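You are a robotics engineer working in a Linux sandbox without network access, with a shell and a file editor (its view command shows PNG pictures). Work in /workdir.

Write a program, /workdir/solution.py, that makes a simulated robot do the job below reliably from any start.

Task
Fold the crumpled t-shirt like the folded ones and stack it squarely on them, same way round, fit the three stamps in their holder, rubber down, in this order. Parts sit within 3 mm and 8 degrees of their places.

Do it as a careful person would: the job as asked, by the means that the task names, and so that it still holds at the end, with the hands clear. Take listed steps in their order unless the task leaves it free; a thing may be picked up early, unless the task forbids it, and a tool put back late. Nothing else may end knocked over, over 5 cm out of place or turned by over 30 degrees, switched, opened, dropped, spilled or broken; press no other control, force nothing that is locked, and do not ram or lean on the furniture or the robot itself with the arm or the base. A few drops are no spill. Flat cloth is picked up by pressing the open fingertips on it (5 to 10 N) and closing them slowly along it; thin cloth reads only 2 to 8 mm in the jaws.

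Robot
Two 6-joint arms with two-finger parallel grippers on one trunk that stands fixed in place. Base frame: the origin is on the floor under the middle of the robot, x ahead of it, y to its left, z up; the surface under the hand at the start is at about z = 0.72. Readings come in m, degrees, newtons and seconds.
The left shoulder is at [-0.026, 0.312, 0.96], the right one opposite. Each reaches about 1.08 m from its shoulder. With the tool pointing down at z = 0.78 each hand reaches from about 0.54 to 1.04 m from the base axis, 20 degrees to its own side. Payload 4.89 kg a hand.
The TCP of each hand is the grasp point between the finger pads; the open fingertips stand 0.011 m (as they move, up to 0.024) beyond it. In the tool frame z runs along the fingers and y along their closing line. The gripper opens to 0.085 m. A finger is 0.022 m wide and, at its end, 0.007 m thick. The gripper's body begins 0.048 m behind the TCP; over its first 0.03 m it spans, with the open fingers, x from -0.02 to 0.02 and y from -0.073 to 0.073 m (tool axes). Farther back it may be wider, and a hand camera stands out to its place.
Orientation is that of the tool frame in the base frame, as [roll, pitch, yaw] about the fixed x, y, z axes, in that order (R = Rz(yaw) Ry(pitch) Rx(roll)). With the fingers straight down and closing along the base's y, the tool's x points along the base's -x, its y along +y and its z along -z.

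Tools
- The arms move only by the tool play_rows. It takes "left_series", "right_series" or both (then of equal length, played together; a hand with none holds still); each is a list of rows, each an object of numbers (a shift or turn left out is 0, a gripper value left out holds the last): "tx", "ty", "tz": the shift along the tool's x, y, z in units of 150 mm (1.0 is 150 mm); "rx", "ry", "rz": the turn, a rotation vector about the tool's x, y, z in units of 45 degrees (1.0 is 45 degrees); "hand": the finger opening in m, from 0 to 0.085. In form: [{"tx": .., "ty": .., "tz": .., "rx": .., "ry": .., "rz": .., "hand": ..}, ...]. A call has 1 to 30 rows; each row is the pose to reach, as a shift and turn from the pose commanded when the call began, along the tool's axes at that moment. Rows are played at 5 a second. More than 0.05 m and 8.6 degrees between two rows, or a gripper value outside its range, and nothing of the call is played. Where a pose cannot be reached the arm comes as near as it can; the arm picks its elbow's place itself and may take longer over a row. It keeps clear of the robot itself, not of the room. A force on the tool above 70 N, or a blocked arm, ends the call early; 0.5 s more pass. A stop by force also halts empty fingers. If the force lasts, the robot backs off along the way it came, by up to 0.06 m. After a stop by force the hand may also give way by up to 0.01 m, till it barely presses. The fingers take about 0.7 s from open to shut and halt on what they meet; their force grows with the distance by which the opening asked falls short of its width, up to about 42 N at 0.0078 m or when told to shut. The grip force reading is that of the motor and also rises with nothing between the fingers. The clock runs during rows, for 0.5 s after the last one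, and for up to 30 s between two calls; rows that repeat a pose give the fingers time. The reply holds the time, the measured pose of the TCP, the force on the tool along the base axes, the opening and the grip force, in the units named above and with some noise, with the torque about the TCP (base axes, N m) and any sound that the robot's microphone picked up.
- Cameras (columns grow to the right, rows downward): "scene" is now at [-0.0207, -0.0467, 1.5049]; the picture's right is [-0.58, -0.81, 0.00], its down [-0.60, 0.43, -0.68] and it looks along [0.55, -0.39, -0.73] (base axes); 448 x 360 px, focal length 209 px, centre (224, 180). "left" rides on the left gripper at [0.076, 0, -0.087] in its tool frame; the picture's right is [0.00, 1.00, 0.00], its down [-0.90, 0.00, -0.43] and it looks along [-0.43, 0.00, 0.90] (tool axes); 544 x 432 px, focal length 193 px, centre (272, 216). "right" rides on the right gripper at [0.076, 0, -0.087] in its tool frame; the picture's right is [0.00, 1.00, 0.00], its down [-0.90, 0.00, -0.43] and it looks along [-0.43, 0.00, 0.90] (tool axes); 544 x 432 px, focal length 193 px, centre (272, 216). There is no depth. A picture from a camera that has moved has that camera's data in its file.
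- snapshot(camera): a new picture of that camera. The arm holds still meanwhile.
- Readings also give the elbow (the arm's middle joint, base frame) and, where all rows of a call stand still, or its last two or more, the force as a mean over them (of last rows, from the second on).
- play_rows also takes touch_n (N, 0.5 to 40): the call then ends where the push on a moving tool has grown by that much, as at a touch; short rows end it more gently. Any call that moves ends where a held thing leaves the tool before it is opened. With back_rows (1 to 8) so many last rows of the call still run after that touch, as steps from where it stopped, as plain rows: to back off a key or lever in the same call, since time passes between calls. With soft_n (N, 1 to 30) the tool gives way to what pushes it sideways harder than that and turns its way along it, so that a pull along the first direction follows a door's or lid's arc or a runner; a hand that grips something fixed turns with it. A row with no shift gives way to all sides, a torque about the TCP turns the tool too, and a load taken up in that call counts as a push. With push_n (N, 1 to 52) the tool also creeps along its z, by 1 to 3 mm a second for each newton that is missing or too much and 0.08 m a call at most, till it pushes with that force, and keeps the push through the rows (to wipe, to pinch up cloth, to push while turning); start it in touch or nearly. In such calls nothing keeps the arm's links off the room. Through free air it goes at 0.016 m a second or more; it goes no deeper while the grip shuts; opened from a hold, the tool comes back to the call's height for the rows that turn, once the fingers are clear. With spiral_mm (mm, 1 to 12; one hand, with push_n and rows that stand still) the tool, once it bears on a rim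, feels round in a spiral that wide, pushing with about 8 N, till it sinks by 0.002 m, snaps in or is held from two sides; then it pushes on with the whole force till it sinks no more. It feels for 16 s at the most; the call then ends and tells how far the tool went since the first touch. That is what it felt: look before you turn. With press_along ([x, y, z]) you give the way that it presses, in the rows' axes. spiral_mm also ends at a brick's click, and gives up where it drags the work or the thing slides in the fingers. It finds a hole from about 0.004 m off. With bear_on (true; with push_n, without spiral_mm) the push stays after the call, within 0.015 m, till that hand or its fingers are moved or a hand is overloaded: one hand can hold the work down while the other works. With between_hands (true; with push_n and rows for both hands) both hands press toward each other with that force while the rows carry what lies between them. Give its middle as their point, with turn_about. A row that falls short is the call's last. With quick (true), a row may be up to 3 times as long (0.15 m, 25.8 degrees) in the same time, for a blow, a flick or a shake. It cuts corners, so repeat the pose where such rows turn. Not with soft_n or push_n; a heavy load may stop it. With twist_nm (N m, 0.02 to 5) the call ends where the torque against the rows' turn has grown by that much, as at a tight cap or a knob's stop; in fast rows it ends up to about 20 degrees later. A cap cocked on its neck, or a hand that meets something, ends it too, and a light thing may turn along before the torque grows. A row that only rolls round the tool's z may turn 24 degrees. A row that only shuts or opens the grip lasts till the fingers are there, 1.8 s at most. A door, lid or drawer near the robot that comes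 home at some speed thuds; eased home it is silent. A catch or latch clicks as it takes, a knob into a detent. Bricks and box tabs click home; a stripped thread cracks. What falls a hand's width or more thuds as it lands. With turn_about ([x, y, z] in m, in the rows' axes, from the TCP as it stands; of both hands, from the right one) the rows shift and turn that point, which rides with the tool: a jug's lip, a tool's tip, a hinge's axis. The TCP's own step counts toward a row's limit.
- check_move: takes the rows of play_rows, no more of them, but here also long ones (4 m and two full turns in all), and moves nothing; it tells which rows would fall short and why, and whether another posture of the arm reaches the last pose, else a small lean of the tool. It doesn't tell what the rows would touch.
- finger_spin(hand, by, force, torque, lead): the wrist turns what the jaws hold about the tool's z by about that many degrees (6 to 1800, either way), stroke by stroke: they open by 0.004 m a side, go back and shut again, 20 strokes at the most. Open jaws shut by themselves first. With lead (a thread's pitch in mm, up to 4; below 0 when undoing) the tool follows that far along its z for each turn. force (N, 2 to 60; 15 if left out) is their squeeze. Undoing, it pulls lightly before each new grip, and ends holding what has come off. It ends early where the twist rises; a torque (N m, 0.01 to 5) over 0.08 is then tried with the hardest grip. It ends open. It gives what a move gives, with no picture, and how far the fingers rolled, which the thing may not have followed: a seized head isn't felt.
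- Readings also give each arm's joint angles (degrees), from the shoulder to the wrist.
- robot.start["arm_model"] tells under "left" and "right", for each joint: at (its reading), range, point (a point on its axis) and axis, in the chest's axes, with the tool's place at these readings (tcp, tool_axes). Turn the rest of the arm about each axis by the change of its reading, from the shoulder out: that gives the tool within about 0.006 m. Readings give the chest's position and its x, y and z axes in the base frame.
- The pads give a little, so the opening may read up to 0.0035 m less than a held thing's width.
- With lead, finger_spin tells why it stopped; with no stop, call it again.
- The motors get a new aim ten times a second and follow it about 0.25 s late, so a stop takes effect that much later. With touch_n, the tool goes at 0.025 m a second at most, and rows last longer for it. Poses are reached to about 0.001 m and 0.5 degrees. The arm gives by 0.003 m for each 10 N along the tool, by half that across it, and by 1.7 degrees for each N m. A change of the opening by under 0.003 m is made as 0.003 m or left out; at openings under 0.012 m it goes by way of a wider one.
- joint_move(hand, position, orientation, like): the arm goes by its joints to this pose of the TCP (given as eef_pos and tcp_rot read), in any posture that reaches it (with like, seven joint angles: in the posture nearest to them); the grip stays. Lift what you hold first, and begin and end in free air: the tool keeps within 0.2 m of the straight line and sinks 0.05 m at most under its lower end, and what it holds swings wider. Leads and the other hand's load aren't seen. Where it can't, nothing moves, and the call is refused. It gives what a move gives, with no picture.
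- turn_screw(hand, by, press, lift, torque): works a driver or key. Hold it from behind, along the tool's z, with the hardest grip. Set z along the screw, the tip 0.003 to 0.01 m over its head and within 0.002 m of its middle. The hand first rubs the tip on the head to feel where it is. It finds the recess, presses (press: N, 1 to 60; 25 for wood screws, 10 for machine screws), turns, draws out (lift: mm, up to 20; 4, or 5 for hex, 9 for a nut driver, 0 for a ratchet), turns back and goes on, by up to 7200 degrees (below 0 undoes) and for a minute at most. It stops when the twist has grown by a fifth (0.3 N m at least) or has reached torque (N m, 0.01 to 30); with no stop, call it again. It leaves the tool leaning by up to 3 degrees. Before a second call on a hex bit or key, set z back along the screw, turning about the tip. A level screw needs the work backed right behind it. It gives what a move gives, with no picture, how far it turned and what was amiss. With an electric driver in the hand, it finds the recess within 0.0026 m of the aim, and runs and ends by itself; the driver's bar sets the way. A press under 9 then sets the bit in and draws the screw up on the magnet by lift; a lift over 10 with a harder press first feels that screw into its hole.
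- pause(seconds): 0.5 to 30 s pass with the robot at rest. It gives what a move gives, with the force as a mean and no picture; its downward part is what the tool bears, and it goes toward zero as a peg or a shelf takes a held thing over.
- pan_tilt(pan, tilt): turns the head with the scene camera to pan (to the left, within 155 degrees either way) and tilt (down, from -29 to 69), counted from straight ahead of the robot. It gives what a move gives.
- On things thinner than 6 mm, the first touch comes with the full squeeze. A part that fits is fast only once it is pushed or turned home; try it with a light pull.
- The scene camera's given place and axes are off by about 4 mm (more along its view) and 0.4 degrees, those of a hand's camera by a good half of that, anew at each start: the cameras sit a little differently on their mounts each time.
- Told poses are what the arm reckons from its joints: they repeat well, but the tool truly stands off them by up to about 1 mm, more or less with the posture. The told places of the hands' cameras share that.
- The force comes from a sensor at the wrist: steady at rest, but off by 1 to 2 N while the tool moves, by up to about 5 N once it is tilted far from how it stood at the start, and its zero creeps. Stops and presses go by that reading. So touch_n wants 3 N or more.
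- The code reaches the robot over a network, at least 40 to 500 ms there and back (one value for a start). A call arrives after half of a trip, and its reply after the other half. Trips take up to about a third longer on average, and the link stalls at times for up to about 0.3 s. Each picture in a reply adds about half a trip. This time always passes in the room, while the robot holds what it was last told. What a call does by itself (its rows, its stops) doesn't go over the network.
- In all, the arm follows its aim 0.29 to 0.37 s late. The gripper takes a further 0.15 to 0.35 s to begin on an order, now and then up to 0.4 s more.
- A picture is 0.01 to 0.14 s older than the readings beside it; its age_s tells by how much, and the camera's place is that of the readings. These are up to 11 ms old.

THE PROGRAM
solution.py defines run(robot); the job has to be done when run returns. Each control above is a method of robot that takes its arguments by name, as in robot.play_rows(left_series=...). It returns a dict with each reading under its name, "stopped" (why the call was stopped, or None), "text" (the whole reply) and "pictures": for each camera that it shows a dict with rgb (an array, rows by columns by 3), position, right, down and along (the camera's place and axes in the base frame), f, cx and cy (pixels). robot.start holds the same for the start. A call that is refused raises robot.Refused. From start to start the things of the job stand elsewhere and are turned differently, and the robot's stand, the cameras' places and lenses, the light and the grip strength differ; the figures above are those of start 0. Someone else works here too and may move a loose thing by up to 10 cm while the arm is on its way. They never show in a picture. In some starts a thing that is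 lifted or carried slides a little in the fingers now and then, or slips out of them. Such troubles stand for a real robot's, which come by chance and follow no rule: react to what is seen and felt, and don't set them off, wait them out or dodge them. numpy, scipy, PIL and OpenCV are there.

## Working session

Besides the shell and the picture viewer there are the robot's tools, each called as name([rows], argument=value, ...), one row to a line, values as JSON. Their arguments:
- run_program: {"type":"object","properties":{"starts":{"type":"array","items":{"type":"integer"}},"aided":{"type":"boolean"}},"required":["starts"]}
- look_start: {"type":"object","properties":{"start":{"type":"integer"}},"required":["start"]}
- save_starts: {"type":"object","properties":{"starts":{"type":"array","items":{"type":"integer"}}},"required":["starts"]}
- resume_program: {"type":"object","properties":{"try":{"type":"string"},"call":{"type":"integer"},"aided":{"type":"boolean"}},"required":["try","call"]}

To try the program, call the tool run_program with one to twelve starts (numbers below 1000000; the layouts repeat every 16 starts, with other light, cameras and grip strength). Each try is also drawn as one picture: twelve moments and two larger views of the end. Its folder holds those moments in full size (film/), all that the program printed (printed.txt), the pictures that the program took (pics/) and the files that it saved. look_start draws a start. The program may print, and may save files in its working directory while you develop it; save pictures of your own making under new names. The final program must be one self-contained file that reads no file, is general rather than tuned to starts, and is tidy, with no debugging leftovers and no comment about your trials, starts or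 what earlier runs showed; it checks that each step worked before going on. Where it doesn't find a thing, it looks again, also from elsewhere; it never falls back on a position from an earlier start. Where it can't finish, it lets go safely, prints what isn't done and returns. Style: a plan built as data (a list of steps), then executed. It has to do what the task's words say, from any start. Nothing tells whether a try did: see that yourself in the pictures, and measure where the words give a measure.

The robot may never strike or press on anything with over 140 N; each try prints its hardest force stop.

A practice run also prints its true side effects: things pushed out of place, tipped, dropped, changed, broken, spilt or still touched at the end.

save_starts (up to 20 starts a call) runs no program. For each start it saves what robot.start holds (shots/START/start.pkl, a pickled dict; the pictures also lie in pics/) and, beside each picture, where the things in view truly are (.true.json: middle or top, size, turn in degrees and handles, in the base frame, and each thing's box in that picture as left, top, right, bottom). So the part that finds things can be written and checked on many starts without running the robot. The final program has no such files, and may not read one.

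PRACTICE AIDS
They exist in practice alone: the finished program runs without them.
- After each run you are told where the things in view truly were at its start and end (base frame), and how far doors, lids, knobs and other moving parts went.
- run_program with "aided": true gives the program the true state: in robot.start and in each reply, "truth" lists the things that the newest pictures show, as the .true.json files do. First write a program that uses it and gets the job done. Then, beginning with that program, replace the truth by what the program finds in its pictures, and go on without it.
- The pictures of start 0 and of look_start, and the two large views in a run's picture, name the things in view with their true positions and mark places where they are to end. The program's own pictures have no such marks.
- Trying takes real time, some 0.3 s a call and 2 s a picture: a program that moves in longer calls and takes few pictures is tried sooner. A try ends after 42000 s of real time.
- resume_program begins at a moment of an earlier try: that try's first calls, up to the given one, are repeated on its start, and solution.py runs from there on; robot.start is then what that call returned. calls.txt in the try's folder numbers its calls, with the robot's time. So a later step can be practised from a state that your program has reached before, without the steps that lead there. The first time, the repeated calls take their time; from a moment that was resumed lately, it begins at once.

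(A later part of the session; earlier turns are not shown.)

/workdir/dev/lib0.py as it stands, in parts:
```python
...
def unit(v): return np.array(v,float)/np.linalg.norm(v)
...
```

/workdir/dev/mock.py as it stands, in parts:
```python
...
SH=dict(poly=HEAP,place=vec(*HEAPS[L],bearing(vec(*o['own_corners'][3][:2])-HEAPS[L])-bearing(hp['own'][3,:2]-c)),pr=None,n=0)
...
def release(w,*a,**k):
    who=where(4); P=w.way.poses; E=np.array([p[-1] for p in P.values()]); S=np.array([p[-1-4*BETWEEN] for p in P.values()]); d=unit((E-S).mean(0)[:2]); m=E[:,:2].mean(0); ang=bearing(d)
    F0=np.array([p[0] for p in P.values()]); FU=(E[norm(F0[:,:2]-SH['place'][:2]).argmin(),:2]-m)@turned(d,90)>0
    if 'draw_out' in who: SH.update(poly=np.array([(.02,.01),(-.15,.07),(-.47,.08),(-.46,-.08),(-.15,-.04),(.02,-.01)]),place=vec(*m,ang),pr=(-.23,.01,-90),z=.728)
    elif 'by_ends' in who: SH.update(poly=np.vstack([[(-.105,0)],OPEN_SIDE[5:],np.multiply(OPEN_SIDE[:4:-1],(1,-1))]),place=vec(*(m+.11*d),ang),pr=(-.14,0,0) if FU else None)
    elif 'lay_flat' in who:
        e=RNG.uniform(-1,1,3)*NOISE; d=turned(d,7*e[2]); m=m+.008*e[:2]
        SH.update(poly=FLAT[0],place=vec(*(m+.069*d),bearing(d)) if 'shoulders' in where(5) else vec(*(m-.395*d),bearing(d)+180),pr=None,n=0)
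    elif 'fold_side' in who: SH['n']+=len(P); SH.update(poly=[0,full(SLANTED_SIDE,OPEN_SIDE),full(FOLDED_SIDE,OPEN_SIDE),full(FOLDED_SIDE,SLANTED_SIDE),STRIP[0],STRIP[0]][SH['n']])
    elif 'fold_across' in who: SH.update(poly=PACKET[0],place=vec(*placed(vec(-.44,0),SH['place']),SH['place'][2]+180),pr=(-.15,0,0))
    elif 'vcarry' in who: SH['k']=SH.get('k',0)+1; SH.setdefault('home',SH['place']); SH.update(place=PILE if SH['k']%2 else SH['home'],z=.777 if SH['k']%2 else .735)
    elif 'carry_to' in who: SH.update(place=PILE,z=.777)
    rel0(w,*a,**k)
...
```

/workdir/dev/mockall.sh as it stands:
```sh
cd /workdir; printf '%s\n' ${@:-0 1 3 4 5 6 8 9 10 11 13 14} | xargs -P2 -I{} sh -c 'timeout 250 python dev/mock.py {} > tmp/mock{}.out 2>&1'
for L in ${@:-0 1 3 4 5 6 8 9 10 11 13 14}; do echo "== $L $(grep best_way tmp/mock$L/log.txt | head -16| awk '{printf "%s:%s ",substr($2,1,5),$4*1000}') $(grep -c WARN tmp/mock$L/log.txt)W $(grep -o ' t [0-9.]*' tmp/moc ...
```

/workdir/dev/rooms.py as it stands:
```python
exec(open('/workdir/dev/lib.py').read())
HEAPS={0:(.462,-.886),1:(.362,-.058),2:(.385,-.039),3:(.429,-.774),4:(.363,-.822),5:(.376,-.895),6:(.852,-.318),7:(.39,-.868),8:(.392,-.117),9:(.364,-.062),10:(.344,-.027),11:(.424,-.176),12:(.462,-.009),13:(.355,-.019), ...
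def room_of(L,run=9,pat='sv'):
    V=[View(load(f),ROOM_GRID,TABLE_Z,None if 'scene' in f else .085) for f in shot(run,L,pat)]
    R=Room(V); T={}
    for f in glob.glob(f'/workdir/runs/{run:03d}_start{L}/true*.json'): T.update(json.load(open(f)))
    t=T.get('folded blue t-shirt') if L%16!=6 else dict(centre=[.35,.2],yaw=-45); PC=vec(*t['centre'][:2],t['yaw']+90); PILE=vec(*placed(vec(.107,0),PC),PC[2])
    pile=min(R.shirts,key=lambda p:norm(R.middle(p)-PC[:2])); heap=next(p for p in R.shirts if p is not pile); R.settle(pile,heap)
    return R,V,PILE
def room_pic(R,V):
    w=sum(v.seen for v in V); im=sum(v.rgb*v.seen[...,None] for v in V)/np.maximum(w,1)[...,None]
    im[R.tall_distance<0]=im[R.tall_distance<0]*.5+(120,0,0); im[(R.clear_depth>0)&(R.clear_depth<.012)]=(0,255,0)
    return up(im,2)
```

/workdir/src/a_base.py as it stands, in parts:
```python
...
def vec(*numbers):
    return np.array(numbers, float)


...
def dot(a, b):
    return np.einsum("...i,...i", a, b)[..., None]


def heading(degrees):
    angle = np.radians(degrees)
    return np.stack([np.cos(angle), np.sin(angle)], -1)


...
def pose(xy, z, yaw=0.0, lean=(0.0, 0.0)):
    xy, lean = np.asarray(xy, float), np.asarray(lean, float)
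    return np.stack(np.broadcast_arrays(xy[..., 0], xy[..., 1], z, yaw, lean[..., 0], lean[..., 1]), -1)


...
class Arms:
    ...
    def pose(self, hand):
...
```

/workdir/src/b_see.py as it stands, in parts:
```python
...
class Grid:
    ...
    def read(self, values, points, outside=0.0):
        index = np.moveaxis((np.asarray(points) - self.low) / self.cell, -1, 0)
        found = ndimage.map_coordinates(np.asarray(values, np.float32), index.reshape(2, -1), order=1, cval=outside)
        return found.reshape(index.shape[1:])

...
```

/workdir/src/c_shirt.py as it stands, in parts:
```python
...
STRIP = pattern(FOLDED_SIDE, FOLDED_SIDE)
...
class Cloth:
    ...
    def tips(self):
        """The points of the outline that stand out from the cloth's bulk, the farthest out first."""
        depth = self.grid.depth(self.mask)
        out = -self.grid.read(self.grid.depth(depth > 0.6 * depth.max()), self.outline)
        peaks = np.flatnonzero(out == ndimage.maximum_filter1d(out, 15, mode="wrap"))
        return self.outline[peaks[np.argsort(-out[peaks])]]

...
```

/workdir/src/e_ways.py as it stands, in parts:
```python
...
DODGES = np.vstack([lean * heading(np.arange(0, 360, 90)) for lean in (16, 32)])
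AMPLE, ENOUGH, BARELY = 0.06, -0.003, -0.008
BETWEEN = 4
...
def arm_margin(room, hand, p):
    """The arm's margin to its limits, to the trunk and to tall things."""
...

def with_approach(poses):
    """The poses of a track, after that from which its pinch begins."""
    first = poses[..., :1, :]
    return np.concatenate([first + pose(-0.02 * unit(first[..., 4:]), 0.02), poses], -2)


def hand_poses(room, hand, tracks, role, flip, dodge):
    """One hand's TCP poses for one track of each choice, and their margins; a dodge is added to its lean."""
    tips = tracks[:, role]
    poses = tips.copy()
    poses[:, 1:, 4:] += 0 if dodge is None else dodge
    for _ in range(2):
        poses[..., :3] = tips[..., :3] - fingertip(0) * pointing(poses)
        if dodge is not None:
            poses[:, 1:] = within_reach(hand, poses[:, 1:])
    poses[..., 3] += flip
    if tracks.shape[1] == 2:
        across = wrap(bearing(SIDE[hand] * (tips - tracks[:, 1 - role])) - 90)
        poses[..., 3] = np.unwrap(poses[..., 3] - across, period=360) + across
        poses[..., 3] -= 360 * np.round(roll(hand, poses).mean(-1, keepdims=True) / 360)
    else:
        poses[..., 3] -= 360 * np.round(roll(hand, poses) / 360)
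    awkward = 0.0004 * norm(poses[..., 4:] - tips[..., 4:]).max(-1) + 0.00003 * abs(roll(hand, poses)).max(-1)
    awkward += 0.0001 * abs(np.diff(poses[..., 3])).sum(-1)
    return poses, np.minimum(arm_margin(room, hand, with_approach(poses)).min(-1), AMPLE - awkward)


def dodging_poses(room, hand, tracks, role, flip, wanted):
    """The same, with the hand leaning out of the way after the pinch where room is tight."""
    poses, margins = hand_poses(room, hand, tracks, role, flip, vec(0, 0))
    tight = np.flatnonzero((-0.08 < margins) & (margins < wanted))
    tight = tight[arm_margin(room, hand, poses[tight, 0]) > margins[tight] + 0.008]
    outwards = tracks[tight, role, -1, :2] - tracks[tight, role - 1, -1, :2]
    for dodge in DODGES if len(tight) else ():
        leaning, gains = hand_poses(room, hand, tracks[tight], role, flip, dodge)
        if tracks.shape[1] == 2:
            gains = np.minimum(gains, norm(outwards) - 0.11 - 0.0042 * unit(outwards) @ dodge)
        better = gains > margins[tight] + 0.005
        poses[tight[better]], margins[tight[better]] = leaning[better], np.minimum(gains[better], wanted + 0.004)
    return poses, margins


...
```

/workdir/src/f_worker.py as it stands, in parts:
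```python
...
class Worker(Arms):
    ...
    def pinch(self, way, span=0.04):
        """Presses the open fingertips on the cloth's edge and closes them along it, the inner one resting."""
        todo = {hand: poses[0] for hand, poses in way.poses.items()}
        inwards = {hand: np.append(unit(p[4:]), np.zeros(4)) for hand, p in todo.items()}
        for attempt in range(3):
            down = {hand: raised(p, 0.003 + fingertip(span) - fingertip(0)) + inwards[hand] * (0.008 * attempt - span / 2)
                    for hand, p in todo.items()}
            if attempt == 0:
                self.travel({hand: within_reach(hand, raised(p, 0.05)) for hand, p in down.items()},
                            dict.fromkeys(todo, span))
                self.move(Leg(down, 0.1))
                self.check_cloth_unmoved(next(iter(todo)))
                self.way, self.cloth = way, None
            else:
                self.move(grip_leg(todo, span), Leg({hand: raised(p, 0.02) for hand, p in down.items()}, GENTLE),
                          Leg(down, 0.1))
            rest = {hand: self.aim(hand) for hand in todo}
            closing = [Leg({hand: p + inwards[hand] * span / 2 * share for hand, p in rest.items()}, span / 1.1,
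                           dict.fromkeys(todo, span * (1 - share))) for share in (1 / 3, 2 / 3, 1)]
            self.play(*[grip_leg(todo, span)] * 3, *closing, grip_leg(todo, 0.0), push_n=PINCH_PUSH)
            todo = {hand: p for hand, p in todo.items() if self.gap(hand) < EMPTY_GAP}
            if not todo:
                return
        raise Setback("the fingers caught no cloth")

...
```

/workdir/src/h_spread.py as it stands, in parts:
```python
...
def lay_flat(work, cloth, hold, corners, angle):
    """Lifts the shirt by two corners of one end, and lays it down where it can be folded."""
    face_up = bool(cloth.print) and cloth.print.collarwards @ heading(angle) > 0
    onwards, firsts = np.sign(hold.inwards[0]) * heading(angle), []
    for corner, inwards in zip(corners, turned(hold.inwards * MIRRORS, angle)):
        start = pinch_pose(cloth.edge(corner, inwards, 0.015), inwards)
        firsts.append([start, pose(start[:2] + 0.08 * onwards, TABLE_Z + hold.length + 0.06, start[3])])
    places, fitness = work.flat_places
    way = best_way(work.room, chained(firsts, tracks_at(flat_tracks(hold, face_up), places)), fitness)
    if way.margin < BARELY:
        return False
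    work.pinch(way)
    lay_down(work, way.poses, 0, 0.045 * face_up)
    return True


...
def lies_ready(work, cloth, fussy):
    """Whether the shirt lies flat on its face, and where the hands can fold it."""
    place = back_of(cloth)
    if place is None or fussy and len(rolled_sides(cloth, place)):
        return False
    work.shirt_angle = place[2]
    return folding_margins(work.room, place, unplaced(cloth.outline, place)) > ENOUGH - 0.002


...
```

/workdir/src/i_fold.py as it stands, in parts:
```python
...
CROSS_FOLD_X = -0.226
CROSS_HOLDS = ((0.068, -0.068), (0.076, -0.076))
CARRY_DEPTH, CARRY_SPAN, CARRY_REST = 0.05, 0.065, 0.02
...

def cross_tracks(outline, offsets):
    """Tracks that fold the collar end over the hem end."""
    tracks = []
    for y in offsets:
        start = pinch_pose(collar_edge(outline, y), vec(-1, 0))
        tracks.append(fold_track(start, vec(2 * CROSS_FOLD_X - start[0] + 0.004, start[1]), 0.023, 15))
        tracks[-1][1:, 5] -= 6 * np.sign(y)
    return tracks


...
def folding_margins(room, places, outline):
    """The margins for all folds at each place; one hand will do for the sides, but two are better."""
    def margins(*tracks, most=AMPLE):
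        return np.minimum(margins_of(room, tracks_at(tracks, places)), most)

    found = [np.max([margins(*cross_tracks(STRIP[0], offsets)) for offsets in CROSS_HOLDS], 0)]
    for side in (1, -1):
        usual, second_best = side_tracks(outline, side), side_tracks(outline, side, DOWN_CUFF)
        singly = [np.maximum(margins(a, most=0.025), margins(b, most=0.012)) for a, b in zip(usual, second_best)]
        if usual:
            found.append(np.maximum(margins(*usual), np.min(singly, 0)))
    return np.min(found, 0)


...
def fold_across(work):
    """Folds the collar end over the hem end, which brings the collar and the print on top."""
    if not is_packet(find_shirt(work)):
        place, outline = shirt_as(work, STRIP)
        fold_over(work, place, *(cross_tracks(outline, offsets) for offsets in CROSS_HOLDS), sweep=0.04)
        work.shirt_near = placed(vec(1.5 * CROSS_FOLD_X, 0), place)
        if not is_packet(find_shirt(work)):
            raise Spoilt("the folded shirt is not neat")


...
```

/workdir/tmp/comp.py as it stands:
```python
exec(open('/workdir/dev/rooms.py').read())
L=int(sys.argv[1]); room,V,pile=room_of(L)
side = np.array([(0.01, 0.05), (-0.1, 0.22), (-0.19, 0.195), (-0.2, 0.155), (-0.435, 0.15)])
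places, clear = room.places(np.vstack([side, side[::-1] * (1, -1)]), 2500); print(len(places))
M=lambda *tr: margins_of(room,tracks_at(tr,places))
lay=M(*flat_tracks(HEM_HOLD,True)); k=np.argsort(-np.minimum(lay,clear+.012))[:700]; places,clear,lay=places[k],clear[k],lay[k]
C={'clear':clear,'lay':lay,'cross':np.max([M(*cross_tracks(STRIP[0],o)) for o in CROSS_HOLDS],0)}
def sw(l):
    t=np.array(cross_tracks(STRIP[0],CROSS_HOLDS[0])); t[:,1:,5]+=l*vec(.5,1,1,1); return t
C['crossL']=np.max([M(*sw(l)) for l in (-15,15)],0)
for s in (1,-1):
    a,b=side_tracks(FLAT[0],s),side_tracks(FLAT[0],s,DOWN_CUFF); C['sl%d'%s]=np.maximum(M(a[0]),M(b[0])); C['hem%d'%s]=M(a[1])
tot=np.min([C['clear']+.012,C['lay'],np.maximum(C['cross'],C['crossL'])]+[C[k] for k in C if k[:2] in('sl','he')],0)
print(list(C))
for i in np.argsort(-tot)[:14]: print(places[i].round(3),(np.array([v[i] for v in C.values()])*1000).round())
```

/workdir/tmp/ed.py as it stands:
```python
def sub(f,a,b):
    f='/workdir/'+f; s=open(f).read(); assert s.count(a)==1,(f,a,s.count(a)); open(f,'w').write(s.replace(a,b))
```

```bash
cd /workdir && python - <<'E'
exec(open('/workdir/tmp/ed.py').read())
sub('src/e_ways.py','''def with_approach(poses):
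    """The poses of a track, after that from which its pinch begins."""
    first = poses[..., :1, :]
    return np.concatenate([first + pose(-0.02 * unit(first[..., 4:]), 0.02), poses], -2)
''','''def closing_way(p):
    """The way in which the outer finger closes at a pinch; the fingers lean a little that way."""
    line = heading(p[..., 3] + 90)
    return line * np.sign(np.round(dot(line, p[..., 4:]), 3))


def with_approach(poses):
    """The poses of a track, after that from which its pinch begins."""
    first = poses[..., :1, :]
    return np.concatenate([first + pose(-0.02 * closing_way(first), 0.02), poses], -2)
''')
sub('src/e_ways.py','''    poses[:, 1:, 4:] += 0 if dodge is None else dodge
''','''    if dodge is not None:
        sideways = heading(tips[:, 0, 3])
        poses[:, 0, 4:] += sideways * np.clip(0.7 * dot(sideways, dodge), -PINCH_LEAN, PINCH_LEAN) * pinch_too[:, None]
        poses[:, 1:, 4:] += dodge
''')
sub('src/e_ways.py','def hand_poses(room, hand, tracks, role, flip, dodge):','def hand_poses(room, hand, tracks, role, flip, dodge, pinch_too=vec(0)):')
sub('src/e_ways.py','AMPLE, ENOUGH','PINCH_LEAN = 12\nAMPLE, ENOUGH')
sub('src/e_ways.py','''    tight = tight[arm_margin(room, hand, poses[tight, 0]) > margins[tight] + 0.008]
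''','''    at_pinch = arm_margin(room, hand, with_approach(poses[tight, :1])).min(-1) < wanted - 0.005
''')
sub('src/e_ways.py','role, flip, dodge)\n        if tracks','role, flip, dodge, at_pinch)\n        if tracks')
sub('src/e_ways.py','with the hand leaning out of the way after the pinch where room is tight','with the hand leaning out of the way where room is tight; at the pinch it leans sideways only')
sub('src/f_worker.py','{hand: np.append(unit(p[4:]), np.zeros(4)) for hand, p in todo.items()}','{hand: pose(closing_way(p), 0) for hand, p in todo.items()}')
sub('src/i_fold.py','CROSS_HOLDS = ((0.068, -0.068), (0.076, -0.076))','CROSS_HOLDS = ((0.068, 0), (0.076, 0), (0.068, 15), (0.068, -15))')
sub('src/i_fold.py','''def cross_tracks(outline, offsets):
    """Tracks that fold the collar end over the hem end."""
    tracks = []
    for y in offsets:
''','''def cross_tracks(outline, offset, lean):
    """Tracks that fold the collar end over the hem end, held so far from its middle and with this sideways lean."""
    tracks = []
    for y in (offset, -offset):
''')
sub('src/i_fold.py','tracks[-1][1:, 5] -= 6 * np.sign(y)','tracks[-1][1:, 5] += lean * vec(0.5, 1, 1, 1) - 6 * np.sign(y)')
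sub('src/i_fold.py','cross_tracks(STRIP[0], offsets)) for offsets in CROSS_HOLDS]','cross_tracks(STRIP[0], *hold), most=AMPLE if hold is CROSS_HOLDS[0] else 0.015)\n                     for hold in CROSS_HOLDS]')
sub('src/i_fold.py','cross_tracks(outline, offsets) for offsets in CROSS_HOLDS','cross_tracks(outline, *hold) for hold in CROSS_HOLDS')
sub('src/i_fold.py','[:700]','[:450]')
s=open('tmp/comp.py').read().replace('cross_tracks(STRIP[0],o)) for o in CROSS_HOLDS','cross_tracks(STRIP[0],*o)) for o in CROSS_HOLDS[:2]').replace('STRIP[0],CROSS_HOLDS[0]','STRIP[0],*CROSS_HOLDS[0]'); open('tmp/comp.py','w').write(s)
E
(time python tmp/comp.py 9 > tmp/c9.txt &  python tmp/comp.py 13 > tmp/c13.txt; wait); cat tmp/c9.txt tmp/c13.txt
```

```text
564
['clear', 'lay', 'cross', 'crossL', 'sl1', 'hem1', 'sl-1', 'hem-1']
[   0.379    0.137 -130.   ] [ 5. 25.  5. 24. 40. 36. 16. 42.]
[   0.337    0.163 -140.   ] [ 4. 24. -2. 16. 27. 41. 23. 51.]
[   0.273    0.019 -140.   ] [ 2. 19. -5.  4.  7. 51. -2. 51.]
[  0.574   0.004 -60.   ] [ 2.  5. -4.  3. 51. 25. 51. -2.]
[   0.273   -0.013 -140.   ] [16. 10. -9.  2. -2. 51. -1. 51.]
[   0.273    0.003 -140.   ] [ 7. 19. -5.  4.  1. 51. -4. 51.]
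[   0.321    0.179 -140.   ] [ 3. 21. -8. -4. 25. 51. 10. 51.]
[   0.431   -0.053 -100.   ] [ 7. 19. -5. -9. 32. 50.  4. 22.]
[   0.268    0.034 -150.   ] [  5.  -5. -14.  -6.  20.  51.  16.  51.]
[  0.574  -0.012 -60.   ] [ 8.  2. -7. -9. 51. 25. 51.  2.]
[   0.273   -0.029 -140.   ] [ 14.   8. -10.  -1.  -9.  51.   6.  51.]
[   0.273   -0.045 -140.   ] [  8.  -2. -10.  -1.  -9.  45.   9.  51.]
[   0.3     0.21 -150.  ] [  3.  22. -15. -10.  25.  51.  25.  51.]
[   0.257    0.003 -140.   ] [  2.  22. -12. -10.  14.  51. -10.  51.]
626
['clear', 'lay', 'cross', 'crossL', 'sl1', 'hem1', 'sl-1', 'hem-1']
[   0.289    0.035 -140.   ] [ 0. 16.  0. 12.  4. 51.  4. 51.]
[   0.431   -0.021 -100.   ] [ 0. 19. -1. -5. 50. 51.  4. 22.]
[   0.273   -0.013 -140.   ] [ 16.   6. -10.   1.   2.  51.  -1.  51.]
[   0.268    0.098 -150.   ] [ 5. 11. -5. -1. 25. 51. 11. 51.]
[   0.273    0.019 -140.   ] [ 8. 18. -5.  4. 12. 51. -2. 51.]
[   0.273   -0.029 -140.   ] [ 15.  -2. -10.  -3.   2.  51.   6.  51.]
[   0.273    0.003 -140.   ] [ 16.  12. -10.   1.   4.  51.  -4.  51.]
[   0.3      0.098 -150.   ] [  5.  -4. -14.  -3.  20.  51.  25.  51.]
[   0.268    0.066 -150.   ] [ 33.  -1. -15.  -5.  25.  51.  16.  51.]
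[   0.268    0.082 -150.   ] [18.  3. -9. -5. 25. 51. 15. 51.]
[   0.284    0.082 -150.   ] [22. -2. -9. -5. 25. 51. 19. 51.]
[   0.252    0.131 -160.   ] [ 26.  -5. -15.  -3.  29.  51.  25.  51.]
[   0.284    0.098 -150.   ] [  7.   2. -10.  -5.  25.  51.  19.  51.]
[   0.273   -0.045 -140.   ] [ 10.  -6. -11.  -4.   2.  44.   9.  51.]
real	0m28.533s
user	0m27.190s
sys	0m0.199s
```

```bash
cd /workdir && python - <<'E'
exec(open('/workdir/tmp/ed.py').read())
sub('src/i_fold.py','CROSS_HOLDS = ((0.068, 0), (0.076, 0), (0.068, 15), (0.068, -15))','''CrossHold = namedtuple("CrossHold", "offsets lean worth")
CROSS_HOLDS = (CrossHold((0.068, -0.068), 0, AMPLE), CrossHold((0.076, -0.076), 0, 0.02),
               CrossHold((0.068, -0.068), 15, 0.015), CrossHold((0.068, -0.068), -15, 0.015), CrossHold((0,), 0, -0.003))''')
sub('src/i_fold.py','def cross_tracks(outline, offset, lean):','def cross_tracks(outline, hold):')
sub('src/i_fold.py','for y in (offset, -offset):','for y in hold.offsets:')
sub('src/i_fold.py','+= lean * vec','+= hold.lean * vec')
sub('src/i_fold.py','''cross_tracks(STRIP[0], *hold), most=AMPLE if hold is CROSS_HOLDS[0] else 0.015)
                     for hold''','cross_tracks(STRIP[0], hold), most=hold.worth) for hold')
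sub('src/i_fold.py','cross_tracks(outline, *hold)','cross_tracks(outline, hold)')
sub('src/i_fold.py',', held so far from its middle and with this sideways lean','')
sub('src/i_fold.py','if way.margin < BARELY:','if way.margin < BARELY + ENOUGH:')
sub('src/h_spread.py','> ENOUGH - 0.002','> BARELY')
sub('dev/mock.py',"elif 'fold_across' in who: SH","elif 'fold_across' in who: SH")
E
sh dev/build.sh dev/dbg.py dev/e10.py; NOISE=1 SEED=2 timeout 570 sh dev/mockall.sh 13 9 10 6 1 0; grep places_to_fold tmp/mock{13,9,10}/log.txt | cut -c1-200; grep -E 'lay_flat best|fold_over best' tmp/mock{13,9}/log.txt | cut -c1-250
```

```text
1847 solution.py
== 13 draw_:48 broad:11 lay_f:18 fold_:22 fold_:-18 fold_:-18 fold_:6 fold_:25 fold_:8 vcarr:67  0W  t 169.2
== 9 draw_:45 broad:9 lay_f:23 fold_:-57 fold_:14 fold_:8 fold_:33 fold_:18 draw_:45 broad:9 lay_f:23 fold_:-57 fold_:16 fold_:2 fold_:30 fold_:10  9W  t 583.2
PRINT fold the collar end over: the folded shirt is not neat
PRINT Not done: fold the collar end over; stack the shirt on the pile
== 10 draw_:66 broad:15 lay_f:15 fold_:-91 fold_:26 fold_:-14 fold_:6 fold_:1 fold_:8 vcarr:19 at_pi:-5 at_pi:9 vcarr:21 vcarr:28 at_pi:-5 at_pi:9  6W  t 292.8
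== 6 draw_:30 broad:17 lay_f:24 fold_:68 fold_:5 fold_:3 vcarr:40 at_pi:64 vcarr:39 vcarr:38 at_pi:64 vcarr:39 vcarr:40 at_pi:64  0W  t 287.6
== 1 draw_:53 broad:14 lay_f:26 fold_:-91 fold_:49 fold_:6 fold_:20 fold_:20 vcarr:11  0W  t 166.2
== 0 draw_:32 broad:62 lay_f:28 fold_:24 fold_:4 fold_:41 vcarr:59 at_pi:77 vcarr:33 vcarr:59 at_pi:77 vcarr:32 vcarr:59 at_pi:77  0W  t 303.4
tmp/mock13/log.txt:  # places_to_fold folding_margins 0.004 cpu 28.1
tmp/mock13/log.txt:  # survey places_to_fold [   0.289    0.035 -140.   ] [-0.007 -0.017] cpu 32.7
tmp/mock9/log.txt:  # places_to_fold folding_margins 0.012 cpu 28.3
tmp/mock9/log.txt:  # survey places_to_fold [   0.379    0.137 -130.   ] [0. 0.] cpu 32.8
tmp/mock10/log.txt:  # places_to_fold folding_margins 0.012 cpu 25.8
tmp/mock10/log.txt:  # survey places_to_fold [   0.363    0.025 -130.   ] [ 0.001 -0.009] cpu 33.5
tmp/mock13/log.txt:  # lay_flat best_way 0.018 rtall@6.0:18,apart@1.0:31 {'left': ([0.29, 0.11, 0.75, -19.26], [0.51, 0.39, 0.75, -50.0, -7.66, -6.43]), 'right': ([0.53, 0.02, 0.75, -19.26], [0.67, 0.2, 0.75, -50.0, 13.32, -16.99])} cpu 0.4
tmp/mock13/log.txt:  # fold_over best_way 0.022 rtall@0.0:31,rself@4.0:37 {'right': ([0.49, -0.03, 0.75, 36.62], [0.35, 0.14, 0.76, 36.62, 17.9, 7.92]), 'left': ([0.68, 0.21, 0.75, 36.62], [0.63, 0.27, 0.76, 36.62, 17.9, -24.08])} cpu 0.2
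tmp/mock13/log.txt:  # fold_over best_way -0.018 rroll@4.0:-18,rself@1.0:-11 {'right': ([0.26, 0.3, 0.75, 216.24], [0.39, 0.13, 0.76, 216.24, -17.73, -7.8]), 'left': ([0.53, 0.4, 0.75, 36.24], [0.58, 0.34, 0.76, 36.24, -17.73, 24.2])} cpu 0.1
tmp/mock13/log.txt:  # fold_over best_way -0.018 rself@0.0:-10,rtall@4.0:-1 {'right': ([0.25, 0.3, 0.75, 36.24], [0.39, 0.11, 0.76, 36.24, -33.73, 24.2])} cpu 0.1
tmp/mock13/log.txt:  # fold_over best_way 0.006 rself@0.8:10,apart@1.0:33 {'right': ([0.3, 0.31, 0.75, 36.24], [0.41, 0.16, 0.76, 36.24, -17.73, -7.8])} cpu 0.1
tmp/mock13/log.txt:  # fold_over best_way 0.025 rself@0.0:34,apart@0.0:50 {'left': ([0.53, 0.4, 0.75, 36.3], [0.58, 0.34, 0.76, 36.3, -17.76, 24.18]), 'right': ([0.36, 0.25, 0.75, 36.3], [0.39, 0.22, 0.76, 36.3, -17.76, 24.18])} cpu 0.1
tmp/mock13/log.txt:  # fold_over best_way 0.008 rtall@4.0:12,rfar@4.0:24 {'right': ([0.35, 0.04, 0.75, 126.14], [0.64, 0.25, 0.77, 126.14, 0.35, -4.0]), 'left': ([0.27, 0.14, 0.75, -53.86], [0.56, 0.36, 0.77, -53.86, -8.57, -13.69])} cpu 0.2
tmp/mock9/log.txt:  # lay_flat best_way 0.023 rtall@0.0:24,apart@1.0:27 {'left': ([0.29, 0.09, 0.75, -19.54], [0.54, 0.52, 0.75, -40.0, -6.43, -7.66]), 'right': ([0.53, 0.01, 0.75, -19.54], [0.71, 0.35, 0.74, -40.0, 51.66, 29.08])} cpu 0.2
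tmp/mock9/log.txt:  # fold_over best_way -0.057 rtall@0.0:-57,rroll@4.0:-44 {'right': ([0.62, 0.1, 0.75, -125.71], [0.44, 0.24, 0.76, -125.71, 24.36, -17.51]), 'left': ([0.73, 0.38, 0.75, 54.29], [0.66, 0.43, 0.76, 54.29, 24.36, -17.51])} cpu 0.1
tmp/mock9/log.txt:  # fold_over best_way 0.014 lnear@4.0:14,ltall@0.0:36 {'left': ([0.62, 0.1, 0.75, 54.29], [0.44, 0.24, 0.76, 54.29, 24.36, -17.51])} cpu 0.1
tmp/mock9/log.txt:  # fold_over best_way 0.008 rtall@0.0:12,ltall@0.0:32 {'left': ([0.72, 0.39, 0.75, 54.25], [0.67, 0.43, 0.76, 54.25, 24.35, -17.53]), 'right': ([0.58, 0.22, 0.75, 54.25], [0.55, 0.24, 0.76, 54.25, 8.35, -17.53])} cpu 0.1
tmp/mock9/log.txt:  # fold_over best_way 0.033 rtall@4.0:33,apart@0.0:44 {'left': ([0.53, 0.52, 0.75, 54.05], [0.59, 0.48, 0.76, 54.05, -24.29, 17.61]), 'right': ([0.42, 0.34, 0.75, 54.05], [0.46, 0.31, 0.76, 54.05, -24.29, 17.61])} cpu 0.1
tmp/mock9/log.txt:  # fold_over best_way 0.018 rtall@4.0:18,rfar@2.0:28 {'right': ([0.47, 0.12, 0.75, 144.11], [0.67, 0.39, 0.76, 144.11, 25.33, 43.37]), 'left': ([0.36, 0.2, 0.75, -35.89], [0.57, 0.49, 0.77, -35.89, -3.93, -15.67])} cpu 0.1
tmp/mock9/log.txt:  # lay_flat best_way 0.023 rtall@0.0:24,apart@1.0:27 {'left': ([0.29, 0.09, 0.75, -19.54], [0.54, 0.52, 0.75, -40.0, -6.43, -7.66]), 'right': ([0.53, 0.01, 0.75, -19.54], [0.71, 0.35, 0.74, -40.0, 51.66, 29.08])} cpu 0.2
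tmp/mock9/log.txt:  # fold_over best_way -0.057 rtall@0.0:-57,rroll@4.0:-50 {'right': ([0.61, 0.09, 0.75, -128.71], [0.43, 0.23, 0.76, -128.71, 23.41, -18.76]), 'left': ([0.73, 0.37, 0.75, 51.29], [0.67, 0.41, 0.76, 51.29, 23.41, -18.76])} cpu 0.2
tmp/mock9/log.txt:  # fold_over best_way 0.016 lnear@4.0:16,ltall@0.0:33 {'left': ([0.61, 0.09, 0.75, 51.29], [0.43, 0.23, 0.76, 51.29, 23.41, -18.76])} cpu 0.1
tmp/mock9/log.txt:  # fold_over best_way 0.002 rtall@0.0:3,apart@0.0:37 {'left': ([0.73, 0.37, 0.75, 51.62], [0.67, 0.41, 0.76, 51.62, 23.52, -18.62]), 'right': ([0.57, 0.21, 0.75, 51.62], [0.55, 0.23, 0.76, 51.62, 7.52, -18.62])} cpu 0.2
tmp/mock9/log.txt:  # fold_over best_way 0.030 rtall@4.0:30,apart@0.0:46 {'left': ([0.55, 0.52, 0.75, 51.41], [0.6, 0.47, 0.76, 51.41, -23.45, 18.71]), 'right': ([0.42, 0.33, 0.75, 51.41], [0.46, 0.3, 0.76, 51.41, -23.45, 18.71])} cpu 0.2
tmp/mock9/log.txt:  # fold_over best_way 0.010 rtall@4.0:10,rfar@2.0:38 {'right': ([0.47, 0.11, 0.75, 142.0], [0.67, 0.38, 0.76, 142.0, 22.63, 39.43]), 'left': ([0.36, 0.2, 0.75, -38.0], [0.58, 0.48, 0.77, -38.0, -4.51, -15.51])} cpu 0.3
tmp/mock9/log.txt:  # lay_flat best_way 0.023 rtall@0.0:24,apart@1.0:27 {'left': ([0.29, 0.09, 0.75, -19.54], [0.54, 0.52, 0.75, -40.0, -6.43, -7.66]), 'right': ([0.53, 0.01, 0.75, -19.54], [0.71, 0.35, 0.74, -40.0, 51.66, 29.08])} cpu 0.4
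tmp/mock9/log.txt:  # fold_over best_way -0.057 rtall@0.0:-57,rroll@4.0:-48 {'right': ([0.61, 0.1, 0.75, -127.54], [0.43, 0.24, 0.76, -127.54, 23.79, -18.28]), 'left': ([0.72, 0.37, 0.75, 52.46], [0.66, 0.42, 0.76, 52.46, 23.79, -18.28])} cpu 0.2
tmp/mock9/log.txt:  # fold_over best_way 0.013 lnear@4.0:13,ltall@0.0:39 {'left': ([0.61, 0.1, 0.75, 52.46], [0.43, 0.24, 0.76, 52.46, 23.79, -18.28])} cpu 0.1
tmp/mock9/log.txt:  # fold_over best_way 0.007 rtall@0.0:10,apart@0.0:28 {'left': ([0.72, 0.37, 0.75, 52.59], [0.66, 0.42, 0.76, 52.59, 23.83, -18.22]), 'right': ([0.58, 0.22, 0.75, 52.59], [0.55, 0.24, 0.76, 52.59, 7.83, -18.22])} cpu 0.2
tmp/mock9/log.txt:  # fold_over best_way 0.033 rtall@4.0:33,apart@0.0:50 {'left': ([0.53, 0.52, 0.75, 52.54], [0.59, 0.47, 0.76, 52.54, -23.81, 18.24]), 'right': ([0.41, 0.33, 0.75, 52.54], [0.45, 0.3, 0.76, 52.54, -23.81, 18.24])} cpu 0.2
tmp/mock9/log.txt:  # fold_over best_way 0.015 rtall@4.0:15,rfar@2.0:39 {'right': ([0.46, 0.12, 0.75, 142.59], [0.67, 0.38, 0.76, 142.59, 22.33, 39.58]), 'left': ([0.35, 0.2, 0.75, -37.41], [0.57, 0.49, 0.77, -37.41, -4.35, -15.56])} cpu 0.2
tmp/mock9/log.txt:  # lay_flat best_way 0.023 rtall@0.0:24,apart@1.0:27 {'left': ([0.29, 0.09, 0.75, -19.54], [0.54, 0.52, 0.75, -40.0, -6.43, -7.66]), 'right': ([0.53, 0.01, 0.75, -19.54], [0.71, 0.35, 0.74, -40.0, 51.66, 29.08])} cpu 0.4
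tmp/mock9/log.txt:  # fold_over best_way -0.026 rtall@0.5:-17,rself@4.0:36 {'right': ([0.57, 0.1, 0.75, 44.75], [0.41, 0.26, 0.76, 44.75, 21.12, 10.7]), 'left': ([0.72, 0.37, 0.75, 44.75], [0.67, 0.42, 0.76, 44.75, 21.12, -21.3])} cpu 0.3
tmp/mock9/log.txt:  # fold_over best_way 0.043 ltall@0.0:60,lnear@4.0:136 {'left': ([0.58, 0.11, 0.75, 44.75], [0.43, 0.27, 0.76, 44.75, -10.88, -21.3])} cpu 0.2
tmp/mock9/log.txt:  # fold_over best_way 0.008 rtall@0.0:22,apart@4.0:50 {'left': ([0.72, 0.37, 0.75, 44.99], [0.67, 0.42, 0.76, 44.99, 21.21, -21.22]), 'right': ([0.54, 0.22, 0.75, 44.99], [0.51, 0.25, 0.76, 44.99, 21.21, -21.22])} cpu 0.2
tmp/mock9/log.txt:  # fold_over best_way 0.035 apart@0.0:37,rself@0.0:50 {'left': ([0.55, 0.53, 0.75, 44.97], [0.6, 0.48, 0.76, 44.97, -21.2, 21.22]), 'right': ([0.41, 0.36, 0.75, 44.97], [0.44, 0.33, 0.76, 44.97, -21.2, 21.22])} cpu 0.2
tmp/mock9/log.txt:  # fold_over best_way 0.007 rtall@4.0:7,lnear@0.0:29 {'right': ([0.43, 0.14, 0.75, 135.13], [0.67, 0.38, 0.76, 135.13, 18.57, 37.29]), 'left': ([0.33, 0.24, 0.75, -44.87], [0.58, 0.5, 0.77, -44.87, -6.33, -14.86])} cpu 0.3
```

```bash
cd /workdir && ls && wc -l src/*.py && tail -n 15 tmp/mock13/log.txt | cut -c1-220 && echo ---- && tail -n 15 tmp/mock1/log.txt | cut -c1-220 && cat dev/mockall.sh
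```

```text
dev
pics
runs
shots
solution.py
src
start0
tmp
  305 src/a_base.py
  126 src/b_see.py
   95 src/c_parts.py
  167 src/c_shirt.py
   86 src/d_room.py
  187 src/e_ways.py
  127 src/f_worker.py
   92 src/g_find.py
  235 src/h_spread.py
  175 src/i_fold.py
   82 src/j_stamps.py
   40 src/k_plan.py
 1717 total
81 snap left seen-look 0.21 0.838
  # seen packet 1.00 [ 0.625  0.323 35.747] area 0.0348 cpu 0.0
SEEN 81 folded [0.6268, 0.3235, 36.4755] 0.72 x -0.214 -0.005 y -0.089 0.091 thick 118 share 1.00
82 look left=6 right=6 real 0 t 161.0  l [0.3328, 0.7032, 1.088] F[0.0, 0.0, 0.0] g0.085/0.0 r [0.02, -0.77, 1.2] F[0.0, 0.0, 0.0] g0.03/0.1
83 snap left find_pile-look 0.21 0.838
  # find_pile packet 1.00 [0.44  0.705 1.002] area 0.0369 cpu 0.0
  # vcarry packet 1.00 [ 0.625  0.323 35.747] area 0.0348 cpu 0.0
  # vcarry best_way 0.067 lroll@1.0:67,lself@1.0:126 {'left': ([0.58, 0.29, 0.75, 125.75], [0.41, 0.7, 0.8, 91.0, -25.0, -0.44])} cpu 0.0
VARIANT buckle 0.72 0.762
84 pinch left=9 right=9 real 0 t 163.8  l [0.6015, 0.3064, 0.7925] F[0.0, 0.0, 0.0] g0.065/0.0 r [0.02, -0.77, 1.2] F[0.0, 0.0, 0.0] g0.03/0.1
85 pinch left=4 real 0 t 165.6  l [0.6015, 0.3064, 0.7425] F[0.0, 0.0, 0.0] g0.065/0.0
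86 snap left pinch-check_cloth_unmoved 0.21 0.838
treat the shirt no longer lies as it was seen
87  left=13 right=13 real 0 t 169.2  l [0.02, 0.77, 1.2] F[0.0, 0.0, 0.0] g0.065/0.0 r [0.02, -0.77, 1.2] F[0.0, 0.0, 0.0] g0.03/0.1
PRINT All steps are done.
----
83 snap left seen-look 0.21 0.838
  # seen packet 1.00 [ 0.678  0.367 54.698] area 0.0348 cpu 0.0
SEEN 83 folded [0.6801, 0.3666, 54.8381] 0.72 x -0.214 -0.005 y -0.088 0.092 thick 118 share 1.00
84 look left=6 right=6 real 0 t 158.2  l [0.3327, 0.6026, 1.088] F[0.0, 0.0, 0.0] g0.085/0.1 r [0.02, -0.77, 1.2] F[0.0, 0.0, 0.0] g0.03/0.0
85 snap left find_pile-look 0.21 0.838
  # find_pile packet 1.00 [0.44  0.606 1.33 ] area 0.0368 cpu 0.0
  # vcarry packet 1.00 [ 0.678  0.367 54.698] area 0.0348 cpu 0.0
  # vcarry best_way 0.011 lroll@5.0:11,lself@5.0:39 {'left': ([0.64, 0.32, 0.75, -35.3], [0.41, 0.61, 0.8, -88.67, -24.99, -0.58])} cpu 0.2
VARIANT over 0.72 0.762
86 pinch left=8 right=8 real 0 t 160.8  l [0.6589, 0.3435, 0.7925] F[0.0, 0.0, 0.0] g0.065/0.1 r [0.02, -0.77, 1.2] F[0.0, 0.0, 0.0] g0.03/0.0
87 pinch left=4 real 0 t 162.6  l [0.6589, 0.3435, 0.7425] F[0.0, 0.0, 0.0] g0.065/0.1
88 snap left pinch-check_cloth_unmoved 0.21 0.838
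treat the shirt no longer lies as it was seen
89  left=13 right=13 real 0 t 166.2  l [0.02, 0.77, 1.2] F[0.0, 0.0, 0.0] g0.065/0.1 r [0.02, -0.77, 1.2] F[0.0, 0.0, 0.0] g0.03/0.0
PRINT All steps are done.
cd /workdir; printf '%s\n' ${@:-0 1 3 4 5 6 8 9 10 11 13 14} | xargs -P2 -I{} sh -c 'timeout 250 python dev/mock.py {} > tmp/mock{}.out 2>&1'
for L in ${@:-0 1 3 4 5 6 8 9 10 11 13 14}; do echo "== $L $(grep best_way tmp/mock$L/log.txt | head -16| awk '{printf "%s:%s ",substr($2,1,5),$4*1000}') $(grep -c WARN tmp/mock$L/log.txt)W $(grep -o ' t [0-9.]*' tmp/mock$L/log.txt | tail -1)"; grep -E 'PRINT|Error' tmp/mock$L/log.txt | grep -v 'All steps' | uniq | head -3 | cut -c1-150; done
```

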